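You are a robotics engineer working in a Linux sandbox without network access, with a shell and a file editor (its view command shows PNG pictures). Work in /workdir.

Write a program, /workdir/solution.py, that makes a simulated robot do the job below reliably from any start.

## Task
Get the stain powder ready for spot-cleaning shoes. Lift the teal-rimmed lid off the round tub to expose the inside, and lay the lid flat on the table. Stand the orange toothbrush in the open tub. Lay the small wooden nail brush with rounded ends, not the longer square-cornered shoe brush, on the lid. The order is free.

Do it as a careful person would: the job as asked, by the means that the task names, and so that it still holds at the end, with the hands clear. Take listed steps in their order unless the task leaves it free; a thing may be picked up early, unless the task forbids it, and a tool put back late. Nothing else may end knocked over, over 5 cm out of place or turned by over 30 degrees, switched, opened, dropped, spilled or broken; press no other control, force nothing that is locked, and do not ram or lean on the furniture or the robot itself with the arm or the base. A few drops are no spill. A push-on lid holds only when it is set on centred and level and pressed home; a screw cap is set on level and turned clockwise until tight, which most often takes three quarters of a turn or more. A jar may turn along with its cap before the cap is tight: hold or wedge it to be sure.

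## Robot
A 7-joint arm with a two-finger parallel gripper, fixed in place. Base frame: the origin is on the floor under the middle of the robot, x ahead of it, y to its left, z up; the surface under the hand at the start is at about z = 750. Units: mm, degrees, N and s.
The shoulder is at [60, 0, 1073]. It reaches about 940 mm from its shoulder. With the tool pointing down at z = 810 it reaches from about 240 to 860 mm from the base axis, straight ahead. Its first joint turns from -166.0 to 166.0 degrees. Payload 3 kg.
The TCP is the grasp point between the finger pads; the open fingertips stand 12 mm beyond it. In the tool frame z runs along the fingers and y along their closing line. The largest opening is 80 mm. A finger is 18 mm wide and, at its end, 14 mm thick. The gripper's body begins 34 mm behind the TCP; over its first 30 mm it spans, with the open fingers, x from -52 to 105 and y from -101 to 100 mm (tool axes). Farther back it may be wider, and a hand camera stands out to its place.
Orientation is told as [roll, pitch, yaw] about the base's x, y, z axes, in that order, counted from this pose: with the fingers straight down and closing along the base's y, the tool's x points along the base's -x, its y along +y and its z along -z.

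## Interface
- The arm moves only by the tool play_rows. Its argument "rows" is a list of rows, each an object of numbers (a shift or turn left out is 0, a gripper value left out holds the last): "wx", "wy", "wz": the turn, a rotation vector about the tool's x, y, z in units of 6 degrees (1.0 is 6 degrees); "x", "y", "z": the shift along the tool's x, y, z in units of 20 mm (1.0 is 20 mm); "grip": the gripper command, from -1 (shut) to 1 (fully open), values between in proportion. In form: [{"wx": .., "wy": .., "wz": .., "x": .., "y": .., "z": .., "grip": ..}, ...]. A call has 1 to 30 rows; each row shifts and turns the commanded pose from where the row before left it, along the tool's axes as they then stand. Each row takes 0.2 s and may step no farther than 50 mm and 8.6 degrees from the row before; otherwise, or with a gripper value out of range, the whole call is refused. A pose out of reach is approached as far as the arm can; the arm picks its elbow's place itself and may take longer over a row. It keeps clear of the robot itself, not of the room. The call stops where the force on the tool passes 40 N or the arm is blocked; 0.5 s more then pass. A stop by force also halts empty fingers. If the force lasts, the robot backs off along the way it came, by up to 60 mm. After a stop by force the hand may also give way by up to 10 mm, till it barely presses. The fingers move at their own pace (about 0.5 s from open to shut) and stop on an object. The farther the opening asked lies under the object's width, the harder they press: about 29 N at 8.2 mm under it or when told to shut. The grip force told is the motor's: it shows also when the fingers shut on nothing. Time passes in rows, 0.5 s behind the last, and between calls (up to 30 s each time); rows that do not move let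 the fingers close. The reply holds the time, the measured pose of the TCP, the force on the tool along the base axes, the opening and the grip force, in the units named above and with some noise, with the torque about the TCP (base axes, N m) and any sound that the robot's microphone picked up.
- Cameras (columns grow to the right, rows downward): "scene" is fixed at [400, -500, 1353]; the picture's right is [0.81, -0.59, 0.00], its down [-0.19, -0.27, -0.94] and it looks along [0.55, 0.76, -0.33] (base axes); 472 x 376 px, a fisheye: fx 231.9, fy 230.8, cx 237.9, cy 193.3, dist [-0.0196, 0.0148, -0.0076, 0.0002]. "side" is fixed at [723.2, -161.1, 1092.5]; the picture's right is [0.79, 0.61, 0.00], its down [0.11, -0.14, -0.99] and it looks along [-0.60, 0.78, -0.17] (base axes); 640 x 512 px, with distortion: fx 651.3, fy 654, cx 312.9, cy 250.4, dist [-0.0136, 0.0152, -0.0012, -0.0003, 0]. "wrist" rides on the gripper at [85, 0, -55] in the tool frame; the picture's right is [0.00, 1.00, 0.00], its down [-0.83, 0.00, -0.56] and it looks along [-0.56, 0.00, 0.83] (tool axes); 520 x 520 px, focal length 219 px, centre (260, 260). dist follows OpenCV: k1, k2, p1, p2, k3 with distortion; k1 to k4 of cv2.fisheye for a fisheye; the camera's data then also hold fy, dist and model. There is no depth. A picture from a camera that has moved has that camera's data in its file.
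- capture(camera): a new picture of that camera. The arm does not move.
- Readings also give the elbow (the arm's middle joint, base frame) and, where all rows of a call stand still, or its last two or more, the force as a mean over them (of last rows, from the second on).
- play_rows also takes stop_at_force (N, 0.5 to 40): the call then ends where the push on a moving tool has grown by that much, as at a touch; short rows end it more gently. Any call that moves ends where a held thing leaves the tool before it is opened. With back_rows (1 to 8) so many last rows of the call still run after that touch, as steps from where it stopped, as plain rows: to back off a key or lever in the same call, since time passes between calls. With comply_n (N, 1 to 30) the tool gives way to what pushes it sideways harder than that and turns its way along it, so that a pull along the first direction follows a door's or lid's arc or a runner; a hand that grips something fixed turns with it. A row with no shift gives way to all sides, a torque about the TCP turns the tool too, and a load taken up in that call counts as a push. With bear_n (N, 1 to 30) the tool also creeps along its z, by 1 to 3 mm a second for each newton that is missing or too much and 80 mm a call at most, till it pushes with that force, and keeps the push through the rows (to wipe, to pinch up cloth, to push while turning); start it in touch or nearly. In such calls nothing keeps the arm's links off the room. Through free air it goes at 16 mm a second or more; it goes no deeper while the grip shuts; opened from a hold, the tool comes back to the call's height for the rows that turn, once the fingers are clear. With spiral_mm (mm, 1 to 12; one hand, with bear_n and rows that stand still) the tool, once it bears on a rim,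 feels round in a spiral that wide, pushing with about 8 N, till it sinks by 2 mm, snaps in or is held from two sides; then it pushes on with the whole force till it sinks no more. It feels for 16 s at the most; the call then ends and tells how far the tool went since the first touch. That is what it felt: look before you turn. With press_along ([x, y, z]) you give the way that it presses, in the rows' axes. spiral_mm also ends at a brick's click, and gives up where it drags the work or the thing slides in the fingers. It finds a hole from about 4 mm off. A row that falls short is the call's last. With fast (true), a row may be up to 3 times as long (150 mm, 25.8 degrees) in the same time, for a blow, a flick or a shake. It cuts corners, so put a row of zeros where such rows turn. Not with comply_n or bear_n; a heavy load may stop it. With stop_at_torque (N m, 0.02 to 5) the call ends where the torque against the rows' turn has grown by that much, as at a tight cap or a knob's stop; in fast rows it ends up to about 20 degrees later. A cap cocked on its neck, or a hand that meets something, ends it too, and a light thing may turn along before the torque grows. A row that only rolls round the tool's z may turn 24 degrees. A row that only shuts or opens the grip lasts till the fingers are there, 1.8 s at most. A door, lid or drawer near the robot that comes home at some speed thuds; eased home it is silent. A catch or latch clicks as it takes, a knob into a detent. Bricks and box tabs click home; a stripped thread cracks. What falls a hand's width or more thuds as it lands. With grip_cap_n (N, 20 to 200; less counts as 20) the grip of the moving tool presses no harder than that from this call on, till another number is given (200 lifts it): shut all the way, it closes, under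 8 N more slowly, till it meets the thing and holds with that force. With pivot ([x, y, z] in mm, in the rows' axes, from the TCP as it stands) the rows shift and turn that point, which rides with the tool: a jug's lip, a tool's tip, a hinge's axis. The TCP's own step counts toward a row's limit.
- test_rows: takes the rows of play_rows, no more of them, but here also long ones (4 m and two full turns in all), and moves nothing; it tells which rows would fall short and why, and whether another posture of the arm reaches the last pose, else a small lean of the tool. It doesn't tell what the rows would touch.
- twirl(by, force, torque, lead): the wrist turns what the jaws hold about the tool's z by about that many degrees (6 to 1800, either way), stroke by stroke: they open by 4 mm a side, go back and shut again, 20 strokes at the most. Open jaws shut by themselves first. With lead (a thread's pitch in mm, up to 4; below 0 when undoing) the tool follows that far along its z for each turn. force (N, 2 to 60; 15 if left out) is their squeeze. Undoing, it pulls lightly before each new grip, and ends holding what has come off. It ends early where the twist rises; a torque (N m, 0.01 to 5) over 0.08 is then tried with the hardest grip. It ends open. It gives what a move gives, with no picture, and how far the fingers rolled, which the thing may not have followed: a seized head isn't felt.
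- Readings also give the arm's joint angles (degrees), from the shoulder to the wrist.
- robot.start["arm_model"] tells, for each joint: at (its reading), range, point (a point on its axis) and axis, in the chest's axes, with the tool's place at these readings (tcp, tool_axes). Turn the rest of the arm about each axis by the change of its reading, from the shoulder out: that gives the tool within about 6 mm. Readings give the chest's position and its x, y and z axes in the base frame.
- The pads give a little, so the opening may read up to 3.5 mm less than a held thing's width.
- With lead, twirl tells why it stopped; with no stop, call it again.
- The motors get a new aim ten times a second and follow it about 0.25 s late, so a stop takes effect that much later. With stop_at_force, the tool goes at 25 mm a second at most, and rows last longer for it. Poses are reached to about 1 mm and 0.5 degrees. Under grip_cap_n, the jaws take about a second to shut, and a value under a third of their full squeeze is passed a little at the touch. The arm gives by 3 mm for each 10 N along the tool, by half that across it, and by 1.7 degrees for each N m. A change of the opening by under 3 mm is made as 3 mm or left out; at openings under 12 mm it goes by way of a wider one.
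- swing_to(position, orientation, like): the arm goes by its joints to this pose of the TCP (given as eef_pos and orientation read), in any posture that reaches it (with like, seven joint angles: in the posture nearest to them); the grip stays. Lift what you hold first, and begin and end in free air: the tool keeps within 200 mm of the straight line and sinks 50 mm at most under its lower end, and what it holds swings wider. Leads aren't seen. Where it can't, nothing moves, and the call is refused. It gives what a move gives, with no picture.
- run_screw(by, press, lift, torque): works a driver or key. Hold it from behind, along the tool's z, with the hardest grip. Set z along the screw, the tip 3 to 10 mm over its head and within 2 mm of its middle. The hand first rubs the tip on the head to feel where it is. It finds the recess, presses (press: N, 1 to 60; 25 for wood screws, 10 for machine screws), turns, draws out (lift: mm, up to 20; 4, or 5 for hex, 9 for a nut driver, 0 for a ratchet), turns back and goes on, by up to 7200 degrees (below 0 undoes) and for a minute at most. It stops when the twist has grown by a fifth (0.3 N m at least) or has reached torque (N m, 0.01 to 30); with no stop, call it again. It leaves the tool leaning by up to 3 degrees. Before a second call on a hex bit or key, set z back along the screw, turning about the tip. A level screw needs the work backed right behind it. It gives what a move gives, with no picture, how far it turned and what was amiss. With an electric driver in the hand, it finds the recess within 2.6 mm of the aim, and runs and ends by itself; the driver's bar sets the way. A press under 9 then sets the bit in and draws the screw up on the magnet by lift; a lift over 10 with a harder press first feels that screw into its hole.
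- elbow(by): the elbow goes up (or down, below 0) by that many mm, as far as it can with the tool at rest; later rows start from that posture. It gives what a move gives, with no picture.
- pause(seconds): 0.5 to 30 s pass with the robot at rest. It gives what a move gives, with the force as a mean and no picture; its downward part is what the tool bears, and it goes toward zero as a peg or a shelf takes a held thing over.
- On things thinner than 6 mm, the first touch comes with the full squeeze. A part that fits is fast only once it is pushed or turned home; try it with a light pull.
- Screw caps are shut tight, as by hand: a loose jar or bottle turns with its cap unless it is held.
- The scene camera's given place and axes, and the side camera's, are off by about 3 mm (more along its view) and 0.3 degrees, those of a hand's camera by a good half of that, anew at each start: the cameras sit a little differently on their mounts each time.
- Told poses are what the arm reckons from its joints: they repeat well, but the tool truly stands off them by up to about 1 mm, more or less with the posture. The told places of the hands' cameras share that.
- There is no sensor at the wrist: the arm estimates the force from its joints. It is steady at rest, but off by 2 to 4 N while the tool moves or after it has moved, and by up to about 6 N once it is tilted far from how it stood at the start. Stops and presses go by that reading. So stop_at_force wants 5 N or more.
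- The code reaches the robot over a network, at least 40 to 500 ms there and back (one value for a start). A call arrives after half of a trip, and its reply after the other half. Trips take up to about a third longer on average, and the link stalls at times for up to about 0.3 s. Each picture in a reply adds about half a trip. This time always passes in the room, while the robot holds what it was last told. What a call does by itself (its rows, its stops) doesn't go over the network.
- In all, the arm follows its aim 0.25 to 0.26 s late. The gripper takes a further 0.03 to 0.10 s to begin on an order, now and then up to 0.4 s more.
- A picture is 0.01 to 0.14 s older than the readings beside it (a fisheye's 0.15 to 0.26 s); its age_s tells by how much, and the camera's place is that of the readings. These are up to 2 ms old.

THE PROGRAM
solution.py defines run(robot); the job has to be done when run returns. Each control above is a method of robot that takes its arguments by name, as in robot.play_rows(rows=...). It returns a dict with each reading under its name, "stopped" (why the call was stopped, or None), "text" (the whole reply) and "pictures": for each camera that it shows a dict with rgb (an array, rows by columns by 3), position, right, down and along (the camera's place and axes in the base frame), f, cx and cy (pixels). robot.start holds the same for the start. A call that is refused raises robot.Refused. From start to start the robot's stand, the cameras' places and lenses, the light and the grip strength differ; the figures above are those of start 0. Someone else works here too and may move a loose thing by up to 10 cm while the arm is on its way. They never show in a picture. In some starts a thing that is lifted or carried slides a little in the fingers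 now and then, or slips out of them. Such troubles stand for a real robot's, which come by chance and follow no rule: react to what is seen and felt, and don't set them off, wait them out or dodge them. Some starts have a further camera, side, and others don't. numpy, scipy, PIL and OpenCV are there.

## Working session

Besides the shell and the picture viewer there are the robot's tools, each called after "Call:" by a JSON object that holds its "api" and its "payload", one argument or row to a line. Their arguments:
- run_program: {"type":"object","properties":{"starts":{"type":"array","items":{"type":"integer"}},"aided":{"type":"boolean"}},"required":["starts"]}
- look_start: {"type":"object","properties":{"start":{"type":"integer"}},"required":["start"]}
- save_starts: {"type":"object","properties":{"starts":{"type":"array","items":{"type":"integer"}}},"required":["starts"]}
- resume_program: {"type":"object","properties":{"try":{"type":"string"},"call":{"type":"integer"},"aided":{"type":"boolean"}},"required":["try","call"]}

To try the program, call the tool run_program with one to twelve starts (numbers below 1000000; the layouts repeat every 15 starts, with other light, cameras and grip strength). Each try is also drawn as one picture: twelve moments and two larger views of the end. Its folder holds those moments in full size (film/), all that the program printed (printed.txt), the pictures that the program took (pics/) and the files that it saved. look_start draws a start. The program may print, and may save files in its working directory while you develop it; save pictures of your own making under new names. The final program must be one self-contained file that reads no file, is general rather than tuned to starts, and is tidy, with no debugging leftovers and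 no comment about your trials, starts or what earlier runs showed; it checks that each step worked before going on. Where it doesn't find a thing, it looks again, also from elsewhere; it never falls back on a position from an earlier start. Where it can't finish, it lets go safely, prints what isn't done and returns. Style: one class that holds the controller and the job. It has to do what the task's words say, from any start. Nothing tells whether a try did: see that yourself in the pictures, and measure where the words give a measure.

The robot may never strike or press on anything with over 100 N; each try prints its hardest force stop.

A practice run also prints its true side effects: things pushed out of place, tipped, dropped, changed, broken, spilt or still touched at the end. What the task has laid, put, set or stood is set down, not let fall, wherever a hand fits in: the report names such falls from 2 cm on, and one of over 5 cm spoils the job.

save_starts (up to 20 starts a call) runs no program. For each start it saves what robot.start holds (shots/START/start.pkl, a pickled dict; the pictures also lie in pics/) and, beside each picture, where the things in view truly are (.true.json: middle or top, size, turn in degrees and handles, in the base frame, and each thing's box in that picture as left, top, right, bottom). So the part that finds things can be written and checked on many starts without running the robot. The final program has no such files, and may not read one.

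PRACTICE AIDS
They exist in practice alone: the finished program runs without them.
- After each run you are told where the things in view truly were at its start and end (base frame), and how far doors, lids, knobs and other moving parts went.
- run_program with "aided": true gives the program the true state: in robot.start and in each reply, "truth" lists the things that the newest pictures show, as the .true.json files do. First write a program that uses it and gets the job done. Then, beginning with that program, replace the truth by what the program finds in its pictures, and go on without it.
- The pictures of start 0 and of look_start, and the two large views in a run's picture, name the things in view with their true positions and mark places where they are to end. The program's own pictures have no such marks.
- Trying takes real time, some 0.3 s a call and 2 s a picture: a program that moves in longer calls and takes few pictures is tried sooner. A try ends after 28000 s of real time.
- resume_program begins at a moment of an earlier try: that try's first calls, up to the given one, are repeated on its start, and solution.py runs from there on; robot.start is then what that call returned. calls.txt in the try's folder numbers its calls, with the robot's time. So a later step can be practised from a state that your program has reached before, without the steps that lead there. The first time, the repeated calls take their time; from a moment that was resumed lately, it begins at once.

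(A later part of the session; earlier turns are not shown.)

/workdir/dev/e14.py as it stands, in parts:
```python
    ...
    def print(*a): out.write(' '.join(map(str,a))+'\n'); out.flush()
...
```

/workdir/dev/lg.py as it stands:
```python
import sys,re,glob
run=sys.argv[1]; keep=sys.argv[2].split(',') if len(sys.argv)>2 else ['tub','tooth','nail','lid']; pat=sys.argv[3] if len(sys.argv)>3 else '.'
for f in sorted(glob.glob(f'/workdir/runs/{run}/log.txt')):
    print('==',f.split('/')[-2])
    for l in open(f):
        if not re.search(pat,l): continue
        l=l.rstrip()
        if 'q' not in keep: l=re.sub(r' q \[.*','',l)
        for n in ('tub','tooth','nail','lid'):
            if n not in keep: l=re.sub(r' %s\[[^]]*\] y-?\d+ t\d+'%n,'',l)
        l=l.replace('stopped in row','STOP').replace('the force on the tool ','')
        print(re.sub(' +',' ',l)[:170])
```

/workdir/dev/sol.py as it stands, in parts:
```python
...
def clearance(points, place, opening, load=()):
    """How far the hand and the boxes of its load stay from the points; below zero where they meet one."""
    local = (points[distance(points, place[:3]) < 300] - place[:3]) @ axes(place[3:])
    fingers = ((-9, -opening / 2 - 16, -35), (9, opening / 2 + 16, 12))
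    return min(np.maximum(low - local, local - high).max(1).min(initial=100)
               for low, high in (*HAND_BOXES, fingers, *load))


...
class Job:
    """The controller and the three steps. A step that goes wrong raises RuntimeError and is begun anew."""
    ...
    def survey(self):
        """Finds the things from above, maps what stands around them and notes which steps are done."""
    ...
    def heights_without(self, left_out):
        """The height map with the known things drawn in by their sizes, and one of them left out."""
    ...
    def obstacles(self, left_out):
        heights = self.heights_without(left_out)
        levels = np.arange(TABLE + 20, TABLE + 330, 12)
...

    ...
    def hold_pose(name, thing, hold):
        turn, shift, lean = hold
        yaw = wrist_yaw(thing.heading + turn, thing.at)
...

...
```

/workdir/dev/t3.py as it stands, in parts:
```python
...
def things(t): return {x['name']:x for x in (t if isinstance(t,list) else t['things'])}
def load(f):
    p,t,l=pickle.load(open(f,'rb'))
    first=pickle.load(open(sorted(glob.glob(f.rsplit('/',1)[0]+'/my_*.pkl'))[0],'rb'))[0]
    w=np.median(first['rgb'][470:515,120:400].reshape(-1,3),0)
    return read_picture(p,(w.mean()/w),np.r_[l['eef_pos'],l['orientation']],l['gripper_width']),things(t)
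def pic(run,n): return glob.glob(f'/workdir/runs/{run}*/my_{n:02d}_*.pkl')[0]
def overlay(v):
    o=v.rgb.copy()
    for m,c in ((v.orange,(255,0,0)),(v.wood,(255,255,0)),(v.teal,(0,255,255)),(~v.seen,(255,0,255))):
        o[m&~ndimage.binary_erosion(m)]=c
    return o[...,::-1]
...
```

```bash
cd /workdir && sed -n 400,900p dev/sol.py; cat dev/harness.py
```

```text
                for waypoint in detour:
                    self.move(np.array(waypoint, float))
                self.note(self.robot.swing_to(position=READY_POSE[:3], orientation=READY_POSE[3:], like=READY_JOINTS))
                self.aim = self.place
                return
            except (RuntimeError, self.robot.Refused):
                continue

    def recover(self):
        """Puts back what the hand still holds, and withdraws."""
        if self.held and self.opening > 2:
            origin = self.held.origin
            self.travel(shifted(origin, z=40), max(self.aim[2], origin[2] + 160))
            self.move(origin, 3, touch=6)
            self.release(self.held.opening)
        self.held = None
        back = -30 * axes(self.aim[3:])[:, 2]
        self.move(shifted(self.aim, back[:2], back[2] + 5), 8)

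    # Looking

    def look(self):
        return read_picture(self.robot.capture(camera='wrist')['pictures']['wrist'], self.gain, self.place, self.opening)

    def survey(self):
        """Finds the things from above, maps what stands around them and notes which steps are done."""
        views = []
        if self.held:
            self.recover()
        self.grip(80)
        for side, pitch in ((-45, 8), (5, 8), (40, 8), (0, 30)):
            spot = np.add(LOOKOUTS[self.lookout % len(LOOKOUTS)], (0, side))
            self.travel(pose(at_height(spot, TABLE + 470), [0, pitch, 0], CAMERA))
            views.append(self.look())
        self.spots = grid(views[1].position[:2] + (120, 0), 450, MAP_CELL)
        # False matches seldom agree between two baselines.
        narrow, wide = (map_heights(stereo_points(views[0], view), self.spots) for view in views[1:3])
        self.heights = np.minimum(wide, ndimage.grey_dilation(narrow, 3) + 8)

        def found(find, *arguments):
            return next(filter(None, (find(view, *arguments) for view in views[2::-1] + views[3:])), None)

        closed_tub = found(find_lid, LID_ON_TUB)
        lid, tub = (None, closed_tub) if closed_tub else (found(find_lid, LID_ON_TABLE), found(find_open_tub))
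        brushes = {name: found(grip.find) for name, grip in GRIPS.items()}
        self.things = {name: thing for name, thing in {'tub': tub, 'lid': lid, **brushes}.items() if thing}
        checks = {'lid': lid and tub,
                  'nail brush': lid and brushes['nail brush'] and distance(brushes['nail brush'].at, lid.at) < 30,
                  'toothbrush': tub and not brushes['toothbrush'] and toothbrush_stands(views[:3], tub)}
        self.done = {name for name, holds in checks.items() if holds}

    def surveyed(self, name):
        if name not in self.things:
            self.lookout += 1
            raise RuntimeError(f'the {name} is not in sight')
        return self.things[name]

    def heights_without(self, left_out):
        """The height map with the known things drawn in by their sizes, and one of them left out."""
        heights = self.heights.copy()
        gaps = {name: outside(thing, self.spots, *SIZES[name][:2]) for name, thing in self.things.items()}
        for name, gap in gaps.items():
            heights[(gap < 20) & (heights > TABLE - 15) & (heights < TABLE + SIZES[name][2] + 25)] = TABLE
        for name, gap in gaps.items():
            top = SIZES[name][2] + (70 if name == 'tub' and 'toothbrush' in self.done else 0)
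            if name != left_out:
                heights[gap < 2] = np.maximum(heights[gap < 2], TABLE + max(top, 21))
        return heights

    def obstacles(self, left_out):
        heights = self.heights_without(left_out)
        levels = np.arange(TABLE + 20, TABLE + 330, 12)
        return np.concatenate([at_height(self.spots[heights > z], z) for z in levels])

    def room(self, left_out):
        """For each spot of the map, how far bare table reaches all round it."""
        heights = self.heights_without(left_out)
        bare = ndimage.binary_closing(abs(heights - TABLE) < 20, iterations=2) & (heights < TABLE + 20)
        return ndimage.distance_transform_edt(bare) * MAP_CELL

    def watch_tub(self, find, yaw, height):
        """Looks down on the tub until it is seen twice in one place, and gives its middle."""
        at, rise = self.things['tub'].at, 215
        for _ in range(5):
            self.travel(pose(at_height(at - 20 * unit(yaw), RIM + rise), [0, 0, yaw], CAMERA), height)
            tub = find(self.look())
            if tub and distance(tub.at, at) < 8:
                return tub.at
            at, rise = (tub.at, rise) if tub else (at, min(rise + 60, 335))
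            height = 0
        raise RuntimeError('the tub is no longer where it was')

    # The lid

    def choose_side(self, tub):
        """The heading along which the level hand gets to the tub with the most room."""
        points = self.obstacles('tub')

        def merit(turn):
            heading = bearing(tub) + 70 + turn
            places = [pose(at_height(tub - out * unit(heading), RIM - 9), sideways(heading, 5), UPPER_FINGER_EDGE)
                      for out in (46, 66)]
            return min(12, *(clearance(points, place, 30) for place in places)) - abs(turn) / 5

        return bearing(tub) + 70 + max(np.arange(-20, 21, 5), key=merit)

    def choose_lid_spot(self, tub, heading):
        """Bare table near the tub, with room for the lid and for the hand that lays it."""
        points, room = self.obstacles('lid'), self.room('lid')[::3, ::3]
        spots = self.spots[::3, ::3]
        fitting = (room > LID_RADIUS + 15) & (distance(spots, tub) > 150) & (distance(spots, tub) < 260)
        if not fitting.any():
            self.lookout += 1
            raise RuntimeError('no room for the lid is in sight')

        def merit(option):
            spot, space = option
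            gaps = [clearance(points, place, 80) for place in self.letting_down(spot, heading)]
            gaps += [outside(self.things[name], spot, *SIZES[name][:2]) - 130 for name in GRIPS if name in self.things]
            return min(space - LID_RADIUS, *gaps, 45) - distance(spot, tub) / 10

        return max(zip(spots[fitting], room[fitting]), key=merit)[0]

    def pry_lid(self, beside):
        """Brings the shut fingers up under the lid's edge and spreads them until it pops."""
        self.move(beside(TUB_RADIUS, RIM - 9, 5, UPPER_FINGER_EDGE), 3, loaded=True)
        self.move(beside(TUB_RADIUS, RIM - 1, 0, UPPER_FINGER_EDGE), 1.5, loaded=True)
        for opening in (12, 16, 20, 24, 28):
            if not self.lid_is_loose:
                self.grip(opening)
        self.grip(0)
        self.move(beside(68, RIM - 1, 0, UPPER_FINGER_EDGE), 4, loaded=True)
        if not self.lid_is_loose:
            raise RuntimeError('the lid has not come loose')

    def pinch_lid(self, place, opening):
        self.grip(opening)
        self.move(place, 3, loaded=True)
        self.grip(0)
        if 5 < self.opening < 14:
            self.held = SimpleNamespace(name='lid', origin=place, opening=opening, width=self.opening)
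        else:
            self.release(opening)
        return self.held

    def push_lid_back(self, tub, heading):
        """Slides a lid that has hopped away from the hand back over the middle of the tub."""
        outer, inner = (pose(at_height(tub + out * unit(heading), RIM - 3), [0, 0, heading], FINGERTIP) for out in (88, 62))
        if clearance(self.obstacles('tub'), outer, 0) > 5:
            self.recover()
            self.grip(0)
            self.travel(shifted(outer, z=30))
            self.feel_way(outer)
            self.move(inner, 2, touch=8)
            self.move(outer, 10)

    def take_off_lid(self):
        """Pops the lid, pinches its edge from the side, takes a deeper hold and lays it on the table."""
        tub = self.surveyed('tub').at
        heading = self.choose_side(tub)
        ahead, spot = unit(heading), self.choose_lid_spot(tub, heading)
        # The fingers push the tub on a little, so that it ends at a known distance from them.
        tub = self.watch_tub(lambda view: find_lid(view, LID_ON_TUB), 0, RIM + 160) + 5.5 * ahead

        def beside(out, z, dip=0, tool_point=FINGERTIP):
            return pose(at_height(tub - out * ahead, z), sideways(heading, dip), tool_point)

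        self.grip(0)
        self.move(pose(at_height(tub - 115 * ahead, RIM + 150), [0, 0, heading - 90]))
        self.move(pose(at_height(tub - 115 * ahead, RIM + 100), sideways(heading, 5)))
        if not self.lid_is_loose:
            self.move(beside(72, RIM + 30, 5, UPPER_FINGER_EDGE), 20)
            self.feel_way(beside(72, RIM - 9, 5, UPPER_FINGER_EDGE))
            self.pry_lid(beside)
        self.move(beside(80, RIM + 6), 12)
        if not self.pinch_lid(beside(51, RIM + 6), 36):
            self.push_lid_back(tub, heading)
            raise RuntimeError("the fingers missed the lid's edge")
        for out, z in ((51, RIM + 14), (68, RIM + 14), (68, RIM + 6)):
            self.move(beside(out, z), 4, loaded=True)
        if not self.pinch_lid(beside(54, RIM + 6), 40):
            raise RuntimeError('the deeper hold on the lid failed')
        self.move(beside(54, RIM + 28), 5)
        self.check_hold()
        self.lay_lid(spot, heading)

    @staticmethod
    def letting_down(spot, heading):
        """Poses of the open hand that bring the lid's near edge to the table and tip it off the finger."""
        return [pose(at_height(spot - out * unit(heading), TABLE + 3), sideways(heading, dip), LOWER_OPEN_FINGERTIP)
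                for out, dip in ((60, 46), (72, 68), (100, 68))]

    def lay_lid(self, spot, heading):
        """Sets the lid's far edge on the table, then lets the near edge down on the lower finger."""
        def leaning(slope, z):
            place = pose(at_height(spot + 49 * unit(heading), z), sideways(heading, slope), HELD_LID_FAR_EDGE)
            return np.r_[place[:3], sideways(heading, min(slope, 46))]

        self.move(leaning(0, RIM + 23), 25)
        self.move(leaning(72, TABLE + 10), 15)
        self.check_hold()
        # Swinging round the far edge's place rights a lid that has sagged in the fingers.
        for slope in (63, 54, 46):
            self.move(leaning(slope, TABLE + 1), 4, touch=8)
        self.release(80)
        for place in self.letting_down(spot, heading):
            self.move(place, 4)

    # The brushes

    def choose_hold(self, name, thing, holds):
        """The best (turn, shift, lean) of these that leaves the hand room, or None.

        The hand is turned against the brush's heading, the brush's middle lies `shift` beyond the TCP
        as the camera sees it, and the hand leans about its closing line.
        """
        points, merits = self.obstacles(name), {}
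        for turn, shift, lean in holds:
            place = self.hold_pose(name, thing, (turn, shift, lean))
            gap, twist = clearance(points, place, GRIPS[name].opening), abs(place[5] - bearing(place) - 45)
            if gap > 6 and twist < 142:
                merits[turn, shift, lean] = min(gap, 22) - abs(shift) / 5 - abs(lean) / 4 - abs(place[5]) / 90
        return max(merits, key=merits.get, default=None)

    @staticmethod
    def hold_pose(name, thing, hold):
        turn, shift, lean = hold
        yaw = wrist_yaw(thing.heading + turn, thing.at)
        return pose(at_height(thing.at - shift * unit(yaw), GRIPS[name].z + abs(lean) / 8), [0, lean, yaw])

    def pick_up(self, name, hold):
        """Takes a brush, once a close look has shown it lying still where it was surveyed."""
        if not hold:
            self.lookout += 1
            raise RuntimeError(f'the hand has no room at the {name}')
        grip, thing = GRIPS[name], self.things[name]
        self.grip(grip.opening)
        self.travel(shifted(self.hold_pose(name, thing, hold), z=68))
        for leeway in (12, 3):
            seen = grip.find(self.look())
            turned = seen and (seen.heading - thing.heading + 90) % 180 - 90
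            if not seen or distance(seen.at, thing.at) > leeway or abs(turned) > leeway:
                raise RuntimeError(f'the {name} is no longer where it was')
            thing = SimpleNamespace(at=seen.at, heading=thing.heading + turned)
            place = self.hold_pose(name, thing, hold)
            self.move(shifted(place, z=68))
        if self.move(place, 4, touch=8):
            if self.aim[2] > place[2] + 4:
                raise RuntimeError(f'something is in the way at the {name}')
            self.move(shifted(self.aim, z=1.5))
        self.grip(0)
        self.held = SimpleNamespace(name=name, origin=self.aim, opening=grip.opening, width=self.opening)
        if not grip.widths[0] < self.opening < grip.widths[1]:
            self.release(grip.opening)
            raise RuntimeError(f'the fingers missed the {name}')
        view = self.look()
        self.move(shifted(self.aim, z=30), 10)
        self.check_hold()
        return thing, view

    def set_down(self, place):
        self.move(shifted(place, z=25), 20)
        self.check_hold()
        if self.move(place, 2.5, touch=6) and self.aim[2] > place[2] + 22:
            raise RuntimeError(f'something is under the {self.held.name}')
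        self.release(self.held.opening)
        self.move(shifted(self.aim, z=60), 15)

    def lay_nail_brush(self):
        name, lid = 'nail brush', self.surveyed('lid')
        self.surveyed('tub')
        hold = self.choose_hold(name, self.surveyed(name), product((0, 180), (0, 15, -15, 28, -28), (0, 20, -15)))
        thing, view = self.pick_up(name, hold)
        end = near_end(view, view.wood, thing, TABLE + 34)
        if end is None or abs(end - 52) > 15:
            raise RuntimeError('the nail brush is not held as planned')
        points = self.obstacles(name)
        places = [shifted(self.hold_pose(name, SimpleNamespace(at=lid.at, heading=heading), (0, *hold[1:])), z=LID_HEIGHT)
                  for heading in bearing(lid.at) + np.arange(-75, 166, 15)]
        place = max(places, key=lambda option: min(clearance(points, option, 60), 25) - abs(option[5] - self.aim[5]) / 30)
        self.carry(shifted(place, z=80), hold[1])
        if not lid_lies_at(self.look(), lid.at):
            raise RuntimeError('the lid is no longer where it was')
        self.set_down(shifted(place, z=-7))

    def shift_toothbrush(self, butt_hold):
        """Lays a toothbrush whose butt is hemmed in on a spot where the hand can get at it."""
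        name, thing = 'toothbrush', self.things['toothbrush']
        hold = self.choose_hold(name, thing, product((0, 180), (0, 30, 45), (0, 20)))
        points, room = self.obstacles(name), self.room(name)
        options = []
        for spot, turn in product(grid(thing.at, 150, 30).reshape(-1, 2), (0, 25, -25, 90, -90) if hold else ()):
            laid = SimpleNamespace(at=spot, heading=thing.heading + turn)
            cells = (spot + np.linspace(-95, 95, 9)[:, None] * unit(laid.heading) - self.spots[0, 0]) / MAP_CELL
            places = [self.hold_pose(name, laid, each) for each in (hold, butt_hold)]
            if (ndimage.map_coordinates(room, cells.T, order=0).min() > 30
                    and all(abs(place[5] - bearing(place) - 45) < 135 for place in places)):
                gap = min(25, *(clearance(points, place, 40) for place in places))
                options.append((gap - distance(spot, thing.at) / 50 - abs(turn) / 20, places[0]))
        self.pick_up(name, hold if options else None)
        place = max(options, key=lambda option: option[0])[1]
        self.carry(shifted(place, z=60), hold[1])
        self.set_down(place)

    def stand_toothbrush(self):
        """Takes the toothbrush by its butt, tips it upright and lowers its head into the powder."""
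        name, butt_hold = 'toothbrush', (0, 67, 0)
        self.surveyed('tub')
        if not self.choose_hold(name, self.surveyed(name), [butt_hold]):
            self.shift_toothbrush(butt_hold)
            return
        thing, view = self.pick_up(name, butt_hold)
        end = near_end(view, view.pale, thing, TABLE + 10)
        if end is None or abs(end - 97) > 11:
            raise RuntimeError('the toothbrush is not held as planned')
        head = (end - 259, 0, 6.5)
        tub = self.watch_tub(find_open_tub, self.aim[5], RIM + 45)
        heading = bearing(tub) + 75

        def head_at(ahead, z):
            return pose(at_height(tub + ahead * unit(heading), z), [0, 78, heading - 180], head)

        self.move(head_at(0, RIM + 30), 25)
        self.check_hold()
        self.feel_way(head_at(0, RIM - 40), 8)
        self.move(head_at(17, TABLE + 35), 12)
        self.move(head_at(17, TABLE - 2), 3, touch=5)
        self.move(shifted(self.aim, z=1))
        self.grip(self.held.width + 6)
        self.release(60)
        self.move(shifted(self.aim, -45 * unit(heading), 45), 10)

    # The whole job

    def run(self):
        steps = {'lid': self.take_off_lid, 'nail brush': self.lay_nail_brush, 'toothbrush': self.stand_toothbrush}
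        tries = dict.fromkeys(steps, TRIES)
        self.swing_to_work()
        for _ in range(len(steps) * TRIES + 3):
            try:
                self.survey()
                left = [name for name in steps if name not in self.done and tries[name]]
                if not left or not (tries['lid'] or 'lid' in self.done):
                    break
                tries[left[0]] -= 1
                steps[left[0]]()
            except (RuntimeError, self.robot.Refused) as trouble:
                print(f'Trouble: {trouble}')
                try:
                    self.recover()
                except (RuntimeError, self.robot.Refused) as further:
                    print(f'Trouble while withdrawing: {further}')
        goals = {'lid': 'the lid lies on the table', 'nail brush': 'the nail brush lies on the lid',
                 'toothbrush': 'the toothbrush stands in the tub'}
        for name, goal in goals.items():
            print(f'Done: {goal}.' if name in self.done else f'NOT done: it is not seen that {goal}.')


def run(robot):
    Job(robot).run()


# ---- practice harness (not part of the final program) ----
import pickle, inspect, time as _time
class _Spy:
    def __init__(s, robot):
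        s.r = robot; s.start = robot.start; s.Refused = robot.Refused; s.out = open('log.txt', 'w'); s.n = 0; s.k = 0; s.last = robot.start
    def log(s, *a): s.out.write(' '.join(map(str, a)) + '\n'); s.out.flush()
    def truth(s, l):
        t = l.get('truth'); txt = ''
        if t:
            for x in (t if isinstance(t, list) else t['things']):
                sh = {'stain powder tub': 'tub', 'lid': 'lid', 'nail brush': 'nail', 'toothbrush': 'tooth'}.get(x['name'])
                if sh and 'yaw' in x: txt += ' %s%s y%d t%d' % (sh, str([int(round(v)) for v in x['centre']]).replace(' ', ''), x['yaw'], x['tilt'])
                j = s.__dict__.get('job')
                if sh and j and j.held and j.held.name == x['name'] and 'eef_pos' in l:
                    R = axes(l['orientation']); c = (np.array(x['centre']) - l['eef_pos']) @ R
                    txt += ' HELD' + str([int(round(v)) for v in c]).replace(' ', '')
        return txt
    def __getattr__(s, name):
        def call(**kw):
            who = [f for f in inspect.stack(0)[1:6] if f.function not in ('move', 'note', 'feel_way', 'travel', 'grip', 'look', 'release', 'carry')][0]
            tag = '%s:%d' % (who.function[:10], who.lineno); s.k += 1
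            try: l = getattr(s.r, name)(**kw)
            except s.Refused as e: s.log(s.k, tag, name, 'REFUSED', str(e)[:200]); raise
            if name == 'capture':
                pic = l['pictures']['wrist']; nm = 'my_%02d_%s' % (s.n, who.function); s.n += 1
                pickle.dump((pic, l.get('truth'), {k: v for k, v in s.last.items() if k != 'pictures'}), open(nm + '.pkl', 'wb'))
                s.log(s.k, tag, 'PIC', nm, s.truth(l))
            else:
                s.last = l
                s.log(s.k, tag, l['time_s'], str([int(round(v)) for v in l['eef_pos']] + [int(round(v)) for v in l['orientation']]).replace(' ', ''), 'w', l['gripper_width'], s.truth(l),
                      (l['stopped'] or '')[:60], [x for x in l['text'].split('\n') if 'heard' in x] or '', 'q', str([int(x) for x in l['joint angles']]).replace(' ', ''))
            return l
        return call
def run(robot):
    spy = _Spy(robot)
    import builtins
    def pr(*a): spy.log('PRINT', *a); builtins.print(*[str(x)[:70] for x in a])
    globals()['print'] = pr
    job = Job(spy)
    spy.job = job
    if 'tweak' in globals(): tweak(job, spy)
    try: job.run()
    except StopIteration: pass
```

```bash
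cd /workdir && cat dev/sol.py dev/harness.py > solution.py && python -c "import ast;ast.parse(open('solution.py').read())"
```

```text
(no output)
```

Call:
{"api": "run_program", "payload": {
  "starts": [2,3,7,15,0,1],
  "aided": true
}}

```text
start 2: the program ran to its end; ended at 157 s after 114 calls; force stops 0; side effects: none; picture: runs/036_start2/film.png
truly, at the start (base frame, mm): stain powder tub middle [130.0, 570.0, 813.0], turned 0.0 degrees; toothbrush middle [330.0, 450.0, 758.0], turned 0.0 degrees; nail brush middle [310.0, 580.0, 767.0], turned 0.0 degrees; lid middle [130.0, 570.0, 874.0], turned 0.0 degrees; front box flap middle [-235.0, 630.0, 954.0], turned to 0.1 degrees (shut -245.0, open 0.0)
truly, at the end (base frame, mm): stain powder tub middle [120.0, 574.0, 813.0], turned -1.0 degrees; toothbrush middle [89.0, 587.0, 848.0], turned -28.0 degrees; nail brush middle [22.0, 450.0, 776.0], turned 12.0 degrees; lid middle [23.0, 449.0, 755.0], turned 0.0 degrees; scrubber handle middle [421.0, 661.0, 803.0], turned to 14.9 degrees (shut 0.0, open 80.0)
truly, parts that move: front box flap turns from -245 (shut) to 0 (open) degrees: 0.1 at the start, 0.1 to 0.1 on the way, 0.1 at the end; scrubber handle turns from 0 (shut) to 80 (open) degrees: 14.9 at the start, 14.9 to 14.9 on the way, 14.9 at the end; right box flap turns from -255 (shut) to 0 (open) degrees: 0.1 at the start, 0.1 to 0.1 on the way, 0.1 at the end
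Done: the lid lies on the table.
Done: the nail brush lies on the lid.
Done: the toothbrush stands in the tub.

start 3: the program ran to its end; ended at 281 s after 199 calls; force stops 0; side effects: none; picture: runs/036_start3/film.png
truly, at the start (base frame, mm): stain powder tub middle [180.0, 570.0, 813.0], turned 0.0 degrees; toothbrush middle [380.0, 450.0, 758.0], turned 0.0 degrees; nail brush middle [360.0, 580.0, 767.0], turned 0.0 degrees; lid middle [180.0, 570.0, 874.0], turned 0.0 degrees
truly, at the end (base frame, mm): stain powder tub middle [176.0, 572.0, 813.0], turned 1.0 degrees; toothbrush middle [148.0, 590.0, 848.0], turned -30.0 degrees; nail brush middle [390.0, 502.0, 767.0], turned 2.0 degrees; lid middle [101.0, 431.0, 755.0], turned -1.0 degrees; front box flap middle [-185.0, 630.0, 954.0], turned to 0.1 degrees (shut -245.0, open 0.0); right box flap middle [4.0, 844.0, 955.0], turned to 0.1 degrees (shut -255.0, open 0.0)
truly, parts that move: scrubber handle turns from 0 (shut) to 80 (open) degrees: 14.9 at the start, 14.9 to 14.9 on the way, 14.9 at the end; right box flap turns from -255 (shut) to 0 (open) degrees: 0.1 at the start, 0.1 to 0.1 on the way, 0.1 at the end; front box flap turns from -245 (shut) to 0 (open) degrees: 0.1 at the start, 0.1 to 0.1 on the way, 0.1 at the end
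Trouble: the nail brush is no longer where it was
Trouble: the hand has no room at the nail brush
Trouble: the hand has no room at the nail brush
Trouble: the hand has no room at the nail brush
Trouble: the hand has no room at the nail brush
Trouble: the hand has no room at the nail brush
Trouble: the hand has no room at the nail brush
Trouble: the hand has no room at the nail brush
Trouble: the hand has no room at the nail brush
Trouble: the hand has no room at the nail brush
Trouble: the hand has no room at the toothbrush
Done: the lid lies on the table.
NOT done: it is not seen that the nail brush lies on the lid.
Done: the toothbrush stands in the tub.

start 7: the program ran to its end; ended at 238 s after 136 calls; force stops 0; side effects: none; picture: runs/036_start7/film.png
truly, at the start (base frame, mm): stain powder tub middle [180.0, 520.0, 813.0], turned 0.0 degrees; toothbrush middle [380.0, 400.0, 758.0], turned 0.0 degrees; nail brush middle [360.0, 530.0, 767.0], turned 0.0 degrees; lid middle [180.0, 520.0, 874.0], turned 0.0 degrees
truly, at the end (base frame, mm): stain powder tub middle [175.0, 522.0, 813.0], turned 0.0 degrees; toothbrush middle [146.0, 541.0, 848.0], turned -32.0 degrees; nail brush middle [85.0, 385.0, 776.0], turned 2.0 degrees; lid middle [86.0, 386.0, 755.0], turned -1.0 degrees; right box flap middle [4.0, 794.0, 955.0], turned to 0.1 degrees (shut -255.0, open 0.0); shoe rack middle [381.0, 846.0, 1148.0], turned 0.0 degrees; black trainer middle [303.0, 874.0, 1282.0], turned 0.0 degrees; scrubber handle middle [471.0, 611.0, 803.0], turned to 14.9 degrees (shut 0.0, open 80.0); front box flap middle [-185.0, 580.0, 954.0], turned to 0.1 degrees (shut -245.0, open 0.0); tan sandal middle [-73.0, 759.0, 971.0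], turned 71.0 degrees
truly, parts that move: scrubber handle turns from 0 (shut) to 80 (open) degrees: 14.9 at the start, 14.9 to 14.9 on the way, 14.9 at the end; right box flap turns from -255 (shut) to 0 (open) degrees: 0.1 at the start, 0.1 to 0.1 on the way, 0.1 at the end; front box flap turns from -245 (shut) to 0 (open) degrees: 0.1 at the start, 0.1 to 0.1 on the way, 0.1 at the end
Trouble: stopped in row 3: the held thing left the tool; the commanded
Done: the lid lies on the table.
Done: the nail brush lies on the lid.
Done: the toothbrush stands in the tub.

start 15: the program ran to its end; ended at 187 s after 112 calls; force stops 0; side effects: none; picture: runs/036_start15/film.png
truly, at the start (base frame, mm): stain powder tub middle [180.0, 570.0, 813.0], turned 0.0 degrees; toothbrush middle [380.0, 450.0, 758.0], turned 0.0 degrees; nail brush middle [360.0, 580.0, 767.0], turned 0.0 degrees; lid middle [180.0, 570.0, 874.0], turned 0.0 degrees
truly, at the end (base frame, mm): stain powder tub middle [177.0, 571.0, 813.0], turned 0.0 degrees; toothbrush middle [151.0, 591.0, 848.0], turned -33.0 degrees; nail brush middle [73.0, 445.0, 776.0], turned 5.0 degrees; lid middle [70.0, 444.0, 755.0], turned 0.0 degrees
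truly, parts that move: scrubber handle turns from 0 (shut) to 80 (open) degrees: 14.9 at the start, 14.9 to 14.9 on the way, 14.9 at the end; right box flap turns from -255 (shut) to 0 (open) degrees: 0.1 at the start, 0.1 to 0.1 on the way, 0.1 at the end; front box flap turns from -245 (shut) to 0 (open) degrees: 0.1 at the start, 0.1 to 0.1 on the way, 0.1 at the end
Done: the lid lies on the table.
Done: the nail brush lies on the lid.
Done: the toothbrush stands in the tub.

start 0: the program ran to its end; ended at 279 s after 227 calls; force stops 0; side effects: none; picture: runs/036_start0/film.png
truly, at the start (base frame, mm): stain powder tub middle [180.0, 570.0, 813.0], turned 0.0 degrees; toothbrush middle [380.0, 450.0, 758.0], turned 0.0 degrees; nail brush middle [360.0, 580.0, 767.0], turned 0.0 degrees; lid middle [180.0, 570.0, 874.0], turned 0.0 degrees
truly, at the end (base frame, mm): stain powder tub middle [175.0, 573.0, 813.0], turned 1.0 degrees; toothbrush middle [146.0, 589.0, 848.0], turned -33.0 degrees; nail brush middle [304.0, 497.0, 767.0], turned 5.0 degrees; lid middle [70.0, 446.0, 755.0], turned 0.0 degrees; front box flap middle [-185.0, 630.0, 954.0], turned to 0.1 degrees (shut -245.0, open 0.0); right box flap middle [4.0, 844.0, 955.0], turned to 0.1 degrees (shut -255.0, open 0.0)
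truly, parts that move: scrubber handle turns from 0 (shut) to 80 (open) degrees: 14.9 at the start, 14.9 to 14.9 on the way, 14.9 at the end; right box flap turns from -255 (shut) to 0 (open) degrees: 0.1 at the start, 0.1 to 0.1 on the way, 0.1 at the end; front box flap turns from -245 (shut) to 0 (open) degrees: 0.1 at the start, 0.1 to 0.1 on the way, 0.1 at the end
Trouble: the nail brush is no longer where it was
Trouble: the hand has no room at the nail brush
Trouble: the hand has no room at the nail brush
Trouble: the hand has no room at the nail brush
Trouble: the hand has no room at the nail brush
Trouble: the hand has no room at the nail brush
Trouble: the hand has no room at the nail brush
Trouble: the hand has no room at the nail brush
Trouble: the hand has no room at the nail brush
Trouble: the hand has no room at the nail brush
Trouble: the hand has no room at the toothbrush
Done: the lid lies on the table.
NOT done: it is not seen that the nail brush lies on the lid.
Done: the toothbrush stands in the tub.

start 1: the program ran to its end; ended at 327 s after 214 calls; force stops 0; side effects: none; picture: runs/036_start1/film.png
truly, at the start (base frame, mm): stain powder tub middle [180.0, 520.0, 813.0], turned 0.0 degrees; toothbrush middle [380.0, 400.0, 758.0], turned 0.0 degrees; nail brush middle [360.0, 530.0, 767.0], turned 0.0 degrees; lid middle [180.0, 520.0, 874.0], turned 0.0 degrees; front box flap middle [-185.0, 580.0, 954.0], turned to 0.1 degrees (shut -245.0, open 0.0); tan sandal middle [-73.0, 759.0, 971.0], turned 71.0 degrees; right box flap middle [4.0, 794.0, 955.0], turned to 0.1 degrees (shut -255.0, open 0.0); navy deck shoe middle [-113.0, 730.0, 870.0], turned 87.0 degrees
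truly, at the end (base frame, mm): stain powder tub middle [172.0, 523.0, 813.0], turned -1.0 degrees; toothbrush middle [143.0, 541.0, 849.0], turned -33.0 degrees; nail brush middle [273.0, 455.0, 795.0], turned 0.0 degrees; lid middle [87.0, 388.0, 755.0], turned 0.0 degrees; shoe rack middle [381.0, 846.0, 1148.0], turned 0.0 degrees; black trainer middle [303.0, 874.0, 1282.0], turned 0.0 degrees; scrubber handle middle [471.0, 611.0, 803.0], turned to 14.9 degrees (shut 0.0, open 80.0); right box flap middle [4.0, 794.0, 955.0], turned to 0.1 degrees (shut -255.0, open 0.0); black boot middle [513.0, 845.0, 1296.0], turned 93.0 degrees; white scrubber middle [505.0, 678.0, 778.0], turned 63.0 degrees; cream charging lead middle [552.0, 745.0, 850.0]
truly, parts that move: front box flap turns from -245 (shut) to 0 (open) degrees: 0.1 at the start, 0.1 to 0.1 on the way, 0.1 at the end; right box flap turns from -255 (shut) to 0 (open) degrees: 0.1 at the start, 0.1 to 0.1 on the way, 0.1 at the end; scrubber handle turns from 0 (shut) to 80 (open) degrees: 14.9 at the start, 14.9 to 14.9 on the way, 14.9 at the end
Trouble: stopped in row 3: the held thing left the tool; the commanded
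Trouble while withdrawing: stopped in row 1: the held thing left the t
Trouble: the nail brush is no longer where it was
Trouble: the hand has no room at the nail brush
Trouble: the hand has no room at the nail brush
Trouble: the hand has no room at the nail brush
Trouble: the hand has no room at the nail brush
Trouble: stopped in row 5: the held thing left the tool; the commanded
Trouble: the nail brush is not in sight
Trouble: the hand has no room at the nail brush
Trouble: the nail brush is not in sight
Done: the lid lies on the table.
NOT done: it is not seen that the nail brush lies on the lid.
Done: the toothbrush stands in the tub.
```

```bash
cd /workdir && python dev/lg.py '036_start1' nail,tooth 'lay_nail|pick_up|PRINT|recover|set_down|carry' | head -90
```

```text
== 036_start1
53 pick_up:636 86.5 [206,470,1129,0,30,0] w 59.9 tooth[380,400,758] y0 t0 nail[360,530,767] y0 t0 
54 pick_up:637 88.5 [359,526,1080,0,0,0] w 59.9 tooth[380,400,758] y0 t0 nail[360,530,767] y0 t0 
55 pick_up:637 91.4 [359,527,842,0,0,1] w 59.9 tooth[380,400,758] y0 t0 nail[360,530,767] y0 t0 
56 pick_up:639 PIC my_09_pick_up tooth[380,400,758] y0 t0 nail[360,530,767] y0 t0
57 pick_up:645 93.1 [362,530,842,0,0,0] w 59.9 tooth[380,400,758] y0 t0 nail[360,530,767] y0 t0 
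58 pick_up:639 PIC my_10_pick_up tooth[380,400,758] y0 t0 nail[360,530,767] y0 t0
59 pick_up:645 94.7 [362,529,842,0,0,0] w 59.9 tooth[380,400,758] y0 t0 nail[360,530,767] y0 t0 
60 pick_up:646 98.9 [363,529,774,0,0,0] w 59.9 tooth[380,400,758] y0 t0 nail[360,530,767] y0 t0 
61 pick_up:650 100.7 [363,529,775,0,0,0] w 35.5 tooth[380,400,758] y0 t0 nail[360,530,767] y0 t0 
62 pick_up:655 PIC my_11_pick_up tooth[380,400,758] y0 t0 nail[360,530,767] y0 t0
63 pick_up:656 103.0 [362,529,804,0,0,0] w 0.0 tooth[380,400,758] y0 t0 nail[359,530,767] y0 t0 HELD[3,1,37] STOP 3: the held thing left the tool; the commande 
PRINT Trouble: STOP 3: the held thing left the tool; the commanded pose is now the measured one
64 recover:417 104.0 [362,529,810,0,0,0] w 0.0 tooth[380,400,758] y0 t0 nail[359,530,767] y0 t0 STOP 1: the held thing left the tool; the commande 
PRINT Trouble while withdrawing: STOP 1: the held thing left the tool; the commanded pose is now the measured one
75 pick_up:636 119.5 [206,470,1131,0,30,0] w 60.0 tooth[380,400,758] y0 t0 nail[359,530,767] y0 t0 
76 pick_up:637 121.5 [358,528,1080,0,0,1] w 60.0 tooth[380,400,758] y0 t0 nail[359,530,767] y0 t0 
77 pick_up:637 124.4 [357,527,843,0,0,1] w 60.0 tooth[380,400,758] y0 t0 nail[330,492,767] y1 t0 
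78 pick_up:639 PIC my_16_pick_up tooth[380,400,758] y0 t0 nail[302,454,767] y2 t0
PRINT Trouble: the nail brush is no longer where it was
79 recover:417 126.8 [358,527,879,0,0,1] w 60.0 tooth[380,400,758] y0 t0 nail[302,454,767] y2 t0 
PRINT Trouble: the hand has no room at the nail brush
90 recover:417 142.6 [222,470,1161,0,30,0] w 80.0 tooth[380,400,758] y0 t0 nail[302,454,767] y2 t0 
PRINT Trouble: the hand has no room at the nail brush
100 recover:417 154.3 [292,530,1161,0,30,0] w 80.0 tooth[380,400,758] y0 t0 nail[302,454,767] y2 t0 
PRINT Trouble: the hand has no room at the nail brush
110 recover:417 167.3 [201,380,1162,0,30,0] w 80.0 tooth[380,400,758] y0 t0 nail[302,454,767] y2 t0 
PRINT Trouble: the hand has no room at the nail brush
120 recover:417 180.2 [362,440,1162,0,30,0] w 80.0 tooth[380,400,758] y0 t0 nail[302,454,767] y2 t0 
130 pick_up:636 192.8 [77,451,1131,0,30,0] w 60.0 tooth[380,400,758] y0 t0 nail[302,454,767] y2 t0 
131 pick_up:637 199.4 [272,450,1082,0,-15,-179] w 60.0 tooth[380,400,758] y0 t0 nail[302,454,767] y2 t0 
132 pick_up:637 202.3 [270,449,844,0,-15,-179] w 60.0 tooth[380,400,758] y0 t0 nail[302,454,767] y2 t0 
133 pick_up:639 PIC my_37_pick_up tooth[380,400,758] y0 t0 nail[302,454,767] y2 t0
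134 pick_up:645 203.9 [276,453,845,0,-15,-179] w 60.0 tooth[380,400,758] y0 t0 nail[302,454,767] y2 t0 
135 pick_up:639 PIC my_38_pick_up tooth[380,400,758] y0 t0 nail[302,454,767] y2 t0
136 pick_up:645 205.6 [276,452,845,0,-15,-179] w 60.0 tooth[380,400,758] y0 t0 nail[302,454,767] y2 t0 
137 pick_up:646 209.8 [275,453,776,0,-15,-179] w 60.0 tooth[380,400,758] y0 t0 nail[302,454,767] y2 t0 
138 pick_up:650 211.6 [275,452,776,0,-15,-179] w 35.5 tooth[380,400,758] y0 t0 nail[303,454,767] y1 t0 
139 pick_up:655 PIC my_39_pick_up tooth[380,400,758] y0 t0 nail[303,454,767] y1 t0
140 pick_up:656 213.6 [275,452,806,0,-15,-179] w 35.5 tooth[380,400,758] y0 t0 nail[302,453,797] y1 t0 HELD[28,-1,2] 
141 lay_nail_b:680 215.4 [275,452,900,0,-15,-179] w 0.0 tooth[380,400,758] y0 t0 nail[273,455,795] y0 t71 HELD[25,-4,102] STOP 5: the held thing left the tool; the comman
PRINT Trouble: STOP 5: the held thing left the tool; the commanded pose is now the measured one
142 recover:417 217.3 [283,452,935,0,-15,-179] w 0.0 tooth[380,400,758] y0 t0 nail[273,455,795] y0 t71 
PRINT Trouble: the nail brush is not in sight
153 recover:417 235.6 [92,450,1162,0,30,0] w 80.0 tooth[380,400,758] y0 t0 nail[273,455,795] y0 t71 
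PRINT Trouble: the hand has no room at the nail brush
163 recover:417 250.2 [481,470,1161,0,30,0] w 80.0 tooth[380,400,758] y0 t0 nail[273,455,795] y0 t71 
PRINT Trouble: the nail brush is not in sight
173 recover:417 263.2 [222,470,1162,0,30,0] w 80.0 tooth[380,400,758] y0 t0 nail[273,455,795] y0 t71 
183 pick_up:636 274.3 [276,530,1131,0,30,0] w 40.1 tooth[380,400,758] y0 t0 nail[273,455,795] y0 t71 
184 pick_up:637 276.3 [312,396,1081,0,0,0] w 40.1 tooth[380,400,758] y0 t0 nail[273,455,795] y0 t71 
185 pick_up:637 279.2 [311,396,833,0,0,0] w 40.1 tooth[380,400,758] y0 t0 nail[273,455,795] y0 t71 
186 pick_up:639 PIC my_56_pick_up tooth[380,400,758] y0 t0 nail[273,455,795] y0 t71
187 pick_up:645 280.9 [315,400,833,0,0,-1] w 40.1 tooth[380,400,758] y0 t0 nail[273,455,795] y0 t71 
188 pick_up:639 PIC my_57_pick_up tooth[380,400,758] y0 t0 nail[273,455,795] y0 t71
189 pick_up:645 282.5 [314,398,833,0,0,0] w 40.1 tooth[380,400,758] y0 t0 nail[273,455,795] y0 t71 
190 pick_up:646 286.7 [314,398,765,0,0,0] w 40.1 tooth[380,400,758] y0 t0 nail[273,455,795] y0 t71 
191 pick_up:650 288.0 [314,398,765,0,0,0] w 13.7 tooth[380,400,759] y1 t4 nail[273,455,795] y0 t71 
192 pick_up:655 PIC my_58_pick_up tooth[380,400,759] y1 t4 nail[273,455,795] y0 t71
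193 pick_up:656 290.1 [315,398,795,0,0,0] w 13.7 tooth[380,400,789] y1 t4 HELD[-65,2,6] nail[273,455,795] y0 t71 
PRINT Done: the lid lies on the table.
PRINT NOT done: it is not seen that the nail brush lies on the lid.
PRINT Done: the toothbrush stands in the tub.
```

View /workdir/runs/036_start1/film.png

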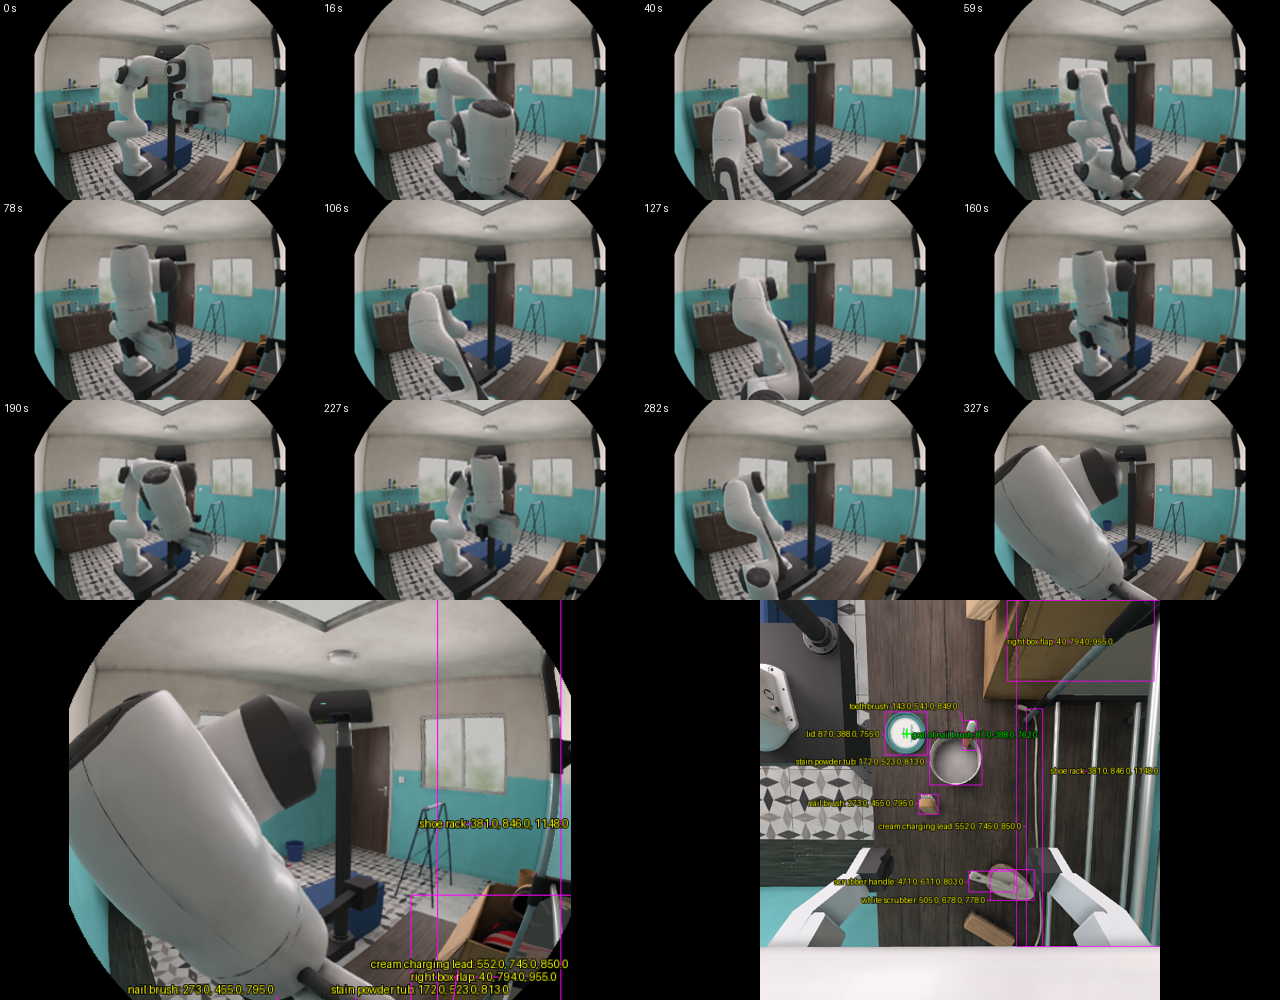

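```bash
cd /workdir && cat dev/t3.py; cat dev/edit.py; ls runs/036_start3 | head -80; python dev/lg.py '036_start3' nail,tooth 'PIC|PRINT' | head -30
```

```text
import sys,glob,pickle,time; sys.path.insert(0,'/workdir/dev')
from sol import *
np.set_printoptions(precision=1,suppress=True,linewidth=200)
def things(t): return {x['name']:x for x in (t if isinstance(t,list) else t['things'])}
def load(f):
    p,t,l=pickle.load(open(f,'rb'))
    first=pickle.load(open(sorted(glob.glob(f.rsplit('/',1)[0]+'/my_*.pkl'))[0],'rb'))[0]
    w=np.median(first['rgb'][470:515,120:400].reshape(-1,3),0)
    return read_picture(p,(w.mean()/w),np.r_[l['eef_pos'],l['orientation']],l['gripper_width']),things(t)
def pic(run,n): return glob.glob(f'/workdir/runs/{run}*/my_{n:02d}_*.pkl')[0]
def overlay(v):
    o=v.rgb.copy()
    for m,c in ((v.orange,(255,0,0)),(v.wood,(255,255,0)),(v.teal,(0,255,255)),(~v.seen,(255,0,255))):
        o[m&~ndimage.binary_erosion(m)]=c
    return o[...,::-1]
def hmap(a,b):
    spots=grid(a.position[:2]+(50,40),450,MAP_CELL); h=map_heights(stereo_points(a,b),spots)
    im=cv2.applyColorMap(np.clip((h-720)/180*255,0,255).astype(np.uint8),cv2.COLORMAP_JET); im[h==0]=0
    return cv2.resize(im,(520,520),interpolation=cv2.INTER_NEAREST)
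class Ed:
    def __init__(s,f='/workdir/dev/sol.py'): s.f=f; s.s=open(f).read()
    def rep(s,a,b,n=1):
        assert s.s.count(a)==n,(s.s.count(a),a); s.s=s.s.replace(a,b)
    def between(s,a,b,new):
        i=s.s.index(a); j=s.s.index(b,i); s.s=s.s[:i]+new+s.s[j:]
    def save(s): open(s.f,'w').write(s.s)
calls.txt
film
film.png
log.txt
my_00_survey.pkl
my_01_survey.pkl
my_02_survey.pkl
my_03_survey.pkl
my_04_watch_tub.pkl
my_05_survey.pkl
my_06_survey.pkl
my_07_survey.pkl
my_08_survey.pkl
my_09_pick_up.pkl
my_10_survey.pkl
my_11_survey.pkl
my_12_survey.pkl
my_13_survey.pkl
my_14_survey.pkl
my_15_survey.pkl
my_16_survey.pkl
my_17_survey.pkl
my_18_survey.pkl
my_19_survey.pkl
my_20_survey.pkl
my_21_survey.pkl
my_22_survey.pkl
my_23_survey.pkl
my_24_survey.pkl
my_25_survey.pkl
my_26_survey.pkl
my_27_survey.pkl
my_28_survey.pkl
my_29_survey.pkl
my_30_survey.pkl
my_31_survey.pkl
my_32_survey.pkl
my_33_survey.pkl
my_34_survey.pkl
my_35_survey.pkl
my_36_survey.pkl
my_37_survey.pkl
my_38_survey.pkl
my_39_survey.pkl
my_40_survey.pkl
my_41_survey.pkl
my_42_survey.pkl
my_43_survey.pkl
my_44_survey.pkl
my_45_survey.pkl
my_46_survey.pkl
my_47_survey.pkl
my_48_survey.pkl
my_49_survey.pkl
my_50_pick_up.pkl
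my_51_pick_up.pkl
my_52_pick_up.pkl
my_53_watch_tub.pkl
my_54_survey.pkl
my_55_survey.pkl
my_56_survey.pkl
my_57_survey.pkl
my_58_survey.pkl
my_59_survey.pkl
my_60_survey.pkl
my_61_survey.pkl
pics
printed.txt
solution.py
== 036_start3
4 survey:433 PIC my_00_survey tooth[380,450,758] y0 t0 nail[360,580,767] y0 t0
6 survey:433 PIC my_01_survey tooth[380,450,758] y0 t0 nail[360,580,767] y0 t0
8 survey:433 PIC my_02_survey tooth[380,450,758] y0 t0 nail[360,580,767] y0 t0
10 survey:433 PIC my_03_survey tooth[380,450,758] y0 t0 nail[360,580,767] y0 t0
12 watch_tub:485 PIC my_04_watch_tub tooth[380,450,758] y0 t0 nail[360,580,767] y0 t0
46 survey:433 PIC my_05_survey tooth[380,450,758] y0 t0 nail[360,580,767] y0 t0
48 survey:433 PIC my_06_survey tooth[380,450,758] y0 t0 nail[360,580,767] y0 t0
50 survey:433 PIC my_07_survey tooth[380,450,758] y0 t0 nail[360,580,767] y0 t0
52 survey:433 PIC my_08_survey tooth[380,450,758] y0 t0 nail[360,580,767] y0 t0
56 pick_up:639 PIC my_09_pick_up tooth[380,450,758] y0 t0 nail[390,502,767] y2 t0
PRINT Trouble: the nail brush is no longer where it was
61 survey:433 PIC my_10_survey tooth[380,450,758] y0 t0 nail[390,502,767] y2 t0
63 survey:433 PIC my_11_survey tooth[380,450,758] y0 t0 nail[390,502,767] y2 t0
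65 survey:433 PIC my_12_survey tooth[380,450,758] y0 t0 nail[390,502,767] y2 t0
67 survey:433 PIC my_13_survey tooth[380,450,758] y0 t0 nail[390,502,767] y2 t0
PRINT Trouble: the hand has no room at the nail brush
71 survey:433 PIC my_14_survey tooth[380,450,758] y0 t0 nail[390,502,767] y2 t0
73 survey:433 PIC my_15_survey tooth[380,450,758] y0 t0 nail[390,502,767] y2 t0
75 survey:433 PIC my_16_survey tooth[380,450,758] y0 t0 nail[390,502,767] y2 t0
77 survey:433 PIC my_17_survey tooth[380,450,758] y0 t0 nail[390,502,767] y2 t0
PRINT Trouble: the hand has no room at the nail brush
81 survey:433 PIC my_18_survey tooth[380,450,758] y0 t0 nail[390,502,767] y2 t0
83 survey:433 PIC my_19_survey tooth[380,450,758] y0 t0 nail[390,502,767] y2 t0
85 survey:433 PIC my_20_survey tooth[380,450,758] y0 t0 nail[390,502,767] y2 t0
87 survey:433 PIC my_21_survey tooth[380,450,758] y0 t0 nail[390,502,767] y2 t0
PRINT Trouble: the hand has no room at the nail brush
91 survey:433 PIC my_22_survey tooth[380,450,758] y0 t0 nail[390,502,767] y2 t0
93 survey:433 PIC my_23_survey tooth[380,450,758] y0 t0 nail[390,502,767] y2 t0
95 survey:433 PIC my_24_survey tooth[380,450,758] y0 t0 nail[390,502,767] y2 t0
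```

```bash
cd /workdir && cat > dev/replay.py <<'EOF'
from t3 import *
import sol
def job_at(run,n):
    """Job after the survey whose first picture is number n"""
    fs=[pic(run,n+i) for i in range(4)]
    vs=[load(f) for f in fs]
    j=Job.__new__(Job); j.held=None; j.lookout=0; j.things={}; j.done=set(); j.lid_is_loose=True
    it=iter(vs)
    j.grip=lambda *a:None; j.travel=lambda *a:None; j.look=lambda:next(it)[0]
    j.aim=j.place=np.array([200,470,1130,0,30,0.])
    j.survey(); j.views=[v for v,t in vs]; j.truth=vs[0][1]
    return j
def hm(j,name=None):
    h=j.heights_without(name) if name else j.heights
    im=cv2.applyColorMap(np.clip((h-720)/180*255,0,255).astype(np.uint8),cv2.COLORMAP_JET); im[h==0]=0
    return cv2.resize(im,(520,520),interpolation=cv2.INTER_NEAREST)
EOF
cd dev && cat > /tmp/a.py <<'EOF'
from replay import *
ims=[]
for run,n in (('036_start3',10),('036_start0',10),('036_start1',17)):
    j=job_at(run,n); print(run,{k:(v.at.round(),round(getattr(v,'heading',0))) for k,v in j.things.items()})
    pts=j.obstacles('nail brush'); th=j.things['nail brush']
    for op in (60,50,46):
        print(op,[round(clearance(pts,j.hold_pose('nail brush',th,(t,0,0)),op)) for t in (0,180)])
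    ims+= [overlay(j.views[1]),hm(j,'nail brush')]
cv2.imwrite('/tmp/o.png',np.hstack([np.vstack(ims[i:i+2]) for i in (0,2,4)]))
EOF
PYTHONPATH=. python /tmp/a.py
```

```text
Traceback (most recent call last):
  File "/tmp/a.py", line 1, in <module>
    from replay import *
  File "/workdir/dev/replay.py", line 1, in <module>
    from t3 import *
  File "/workdir/dev/t3.py", line 2, in <module>
    from sol import *
  File "/workdir/dev/sol.py", line 9, in <module>
    import cv2
ModuleNotFoundError: No module named 'cv2'
```

View /tmp/o.png

```text
The path /tmp/o.png does not exist. Please provide a valid path.
```

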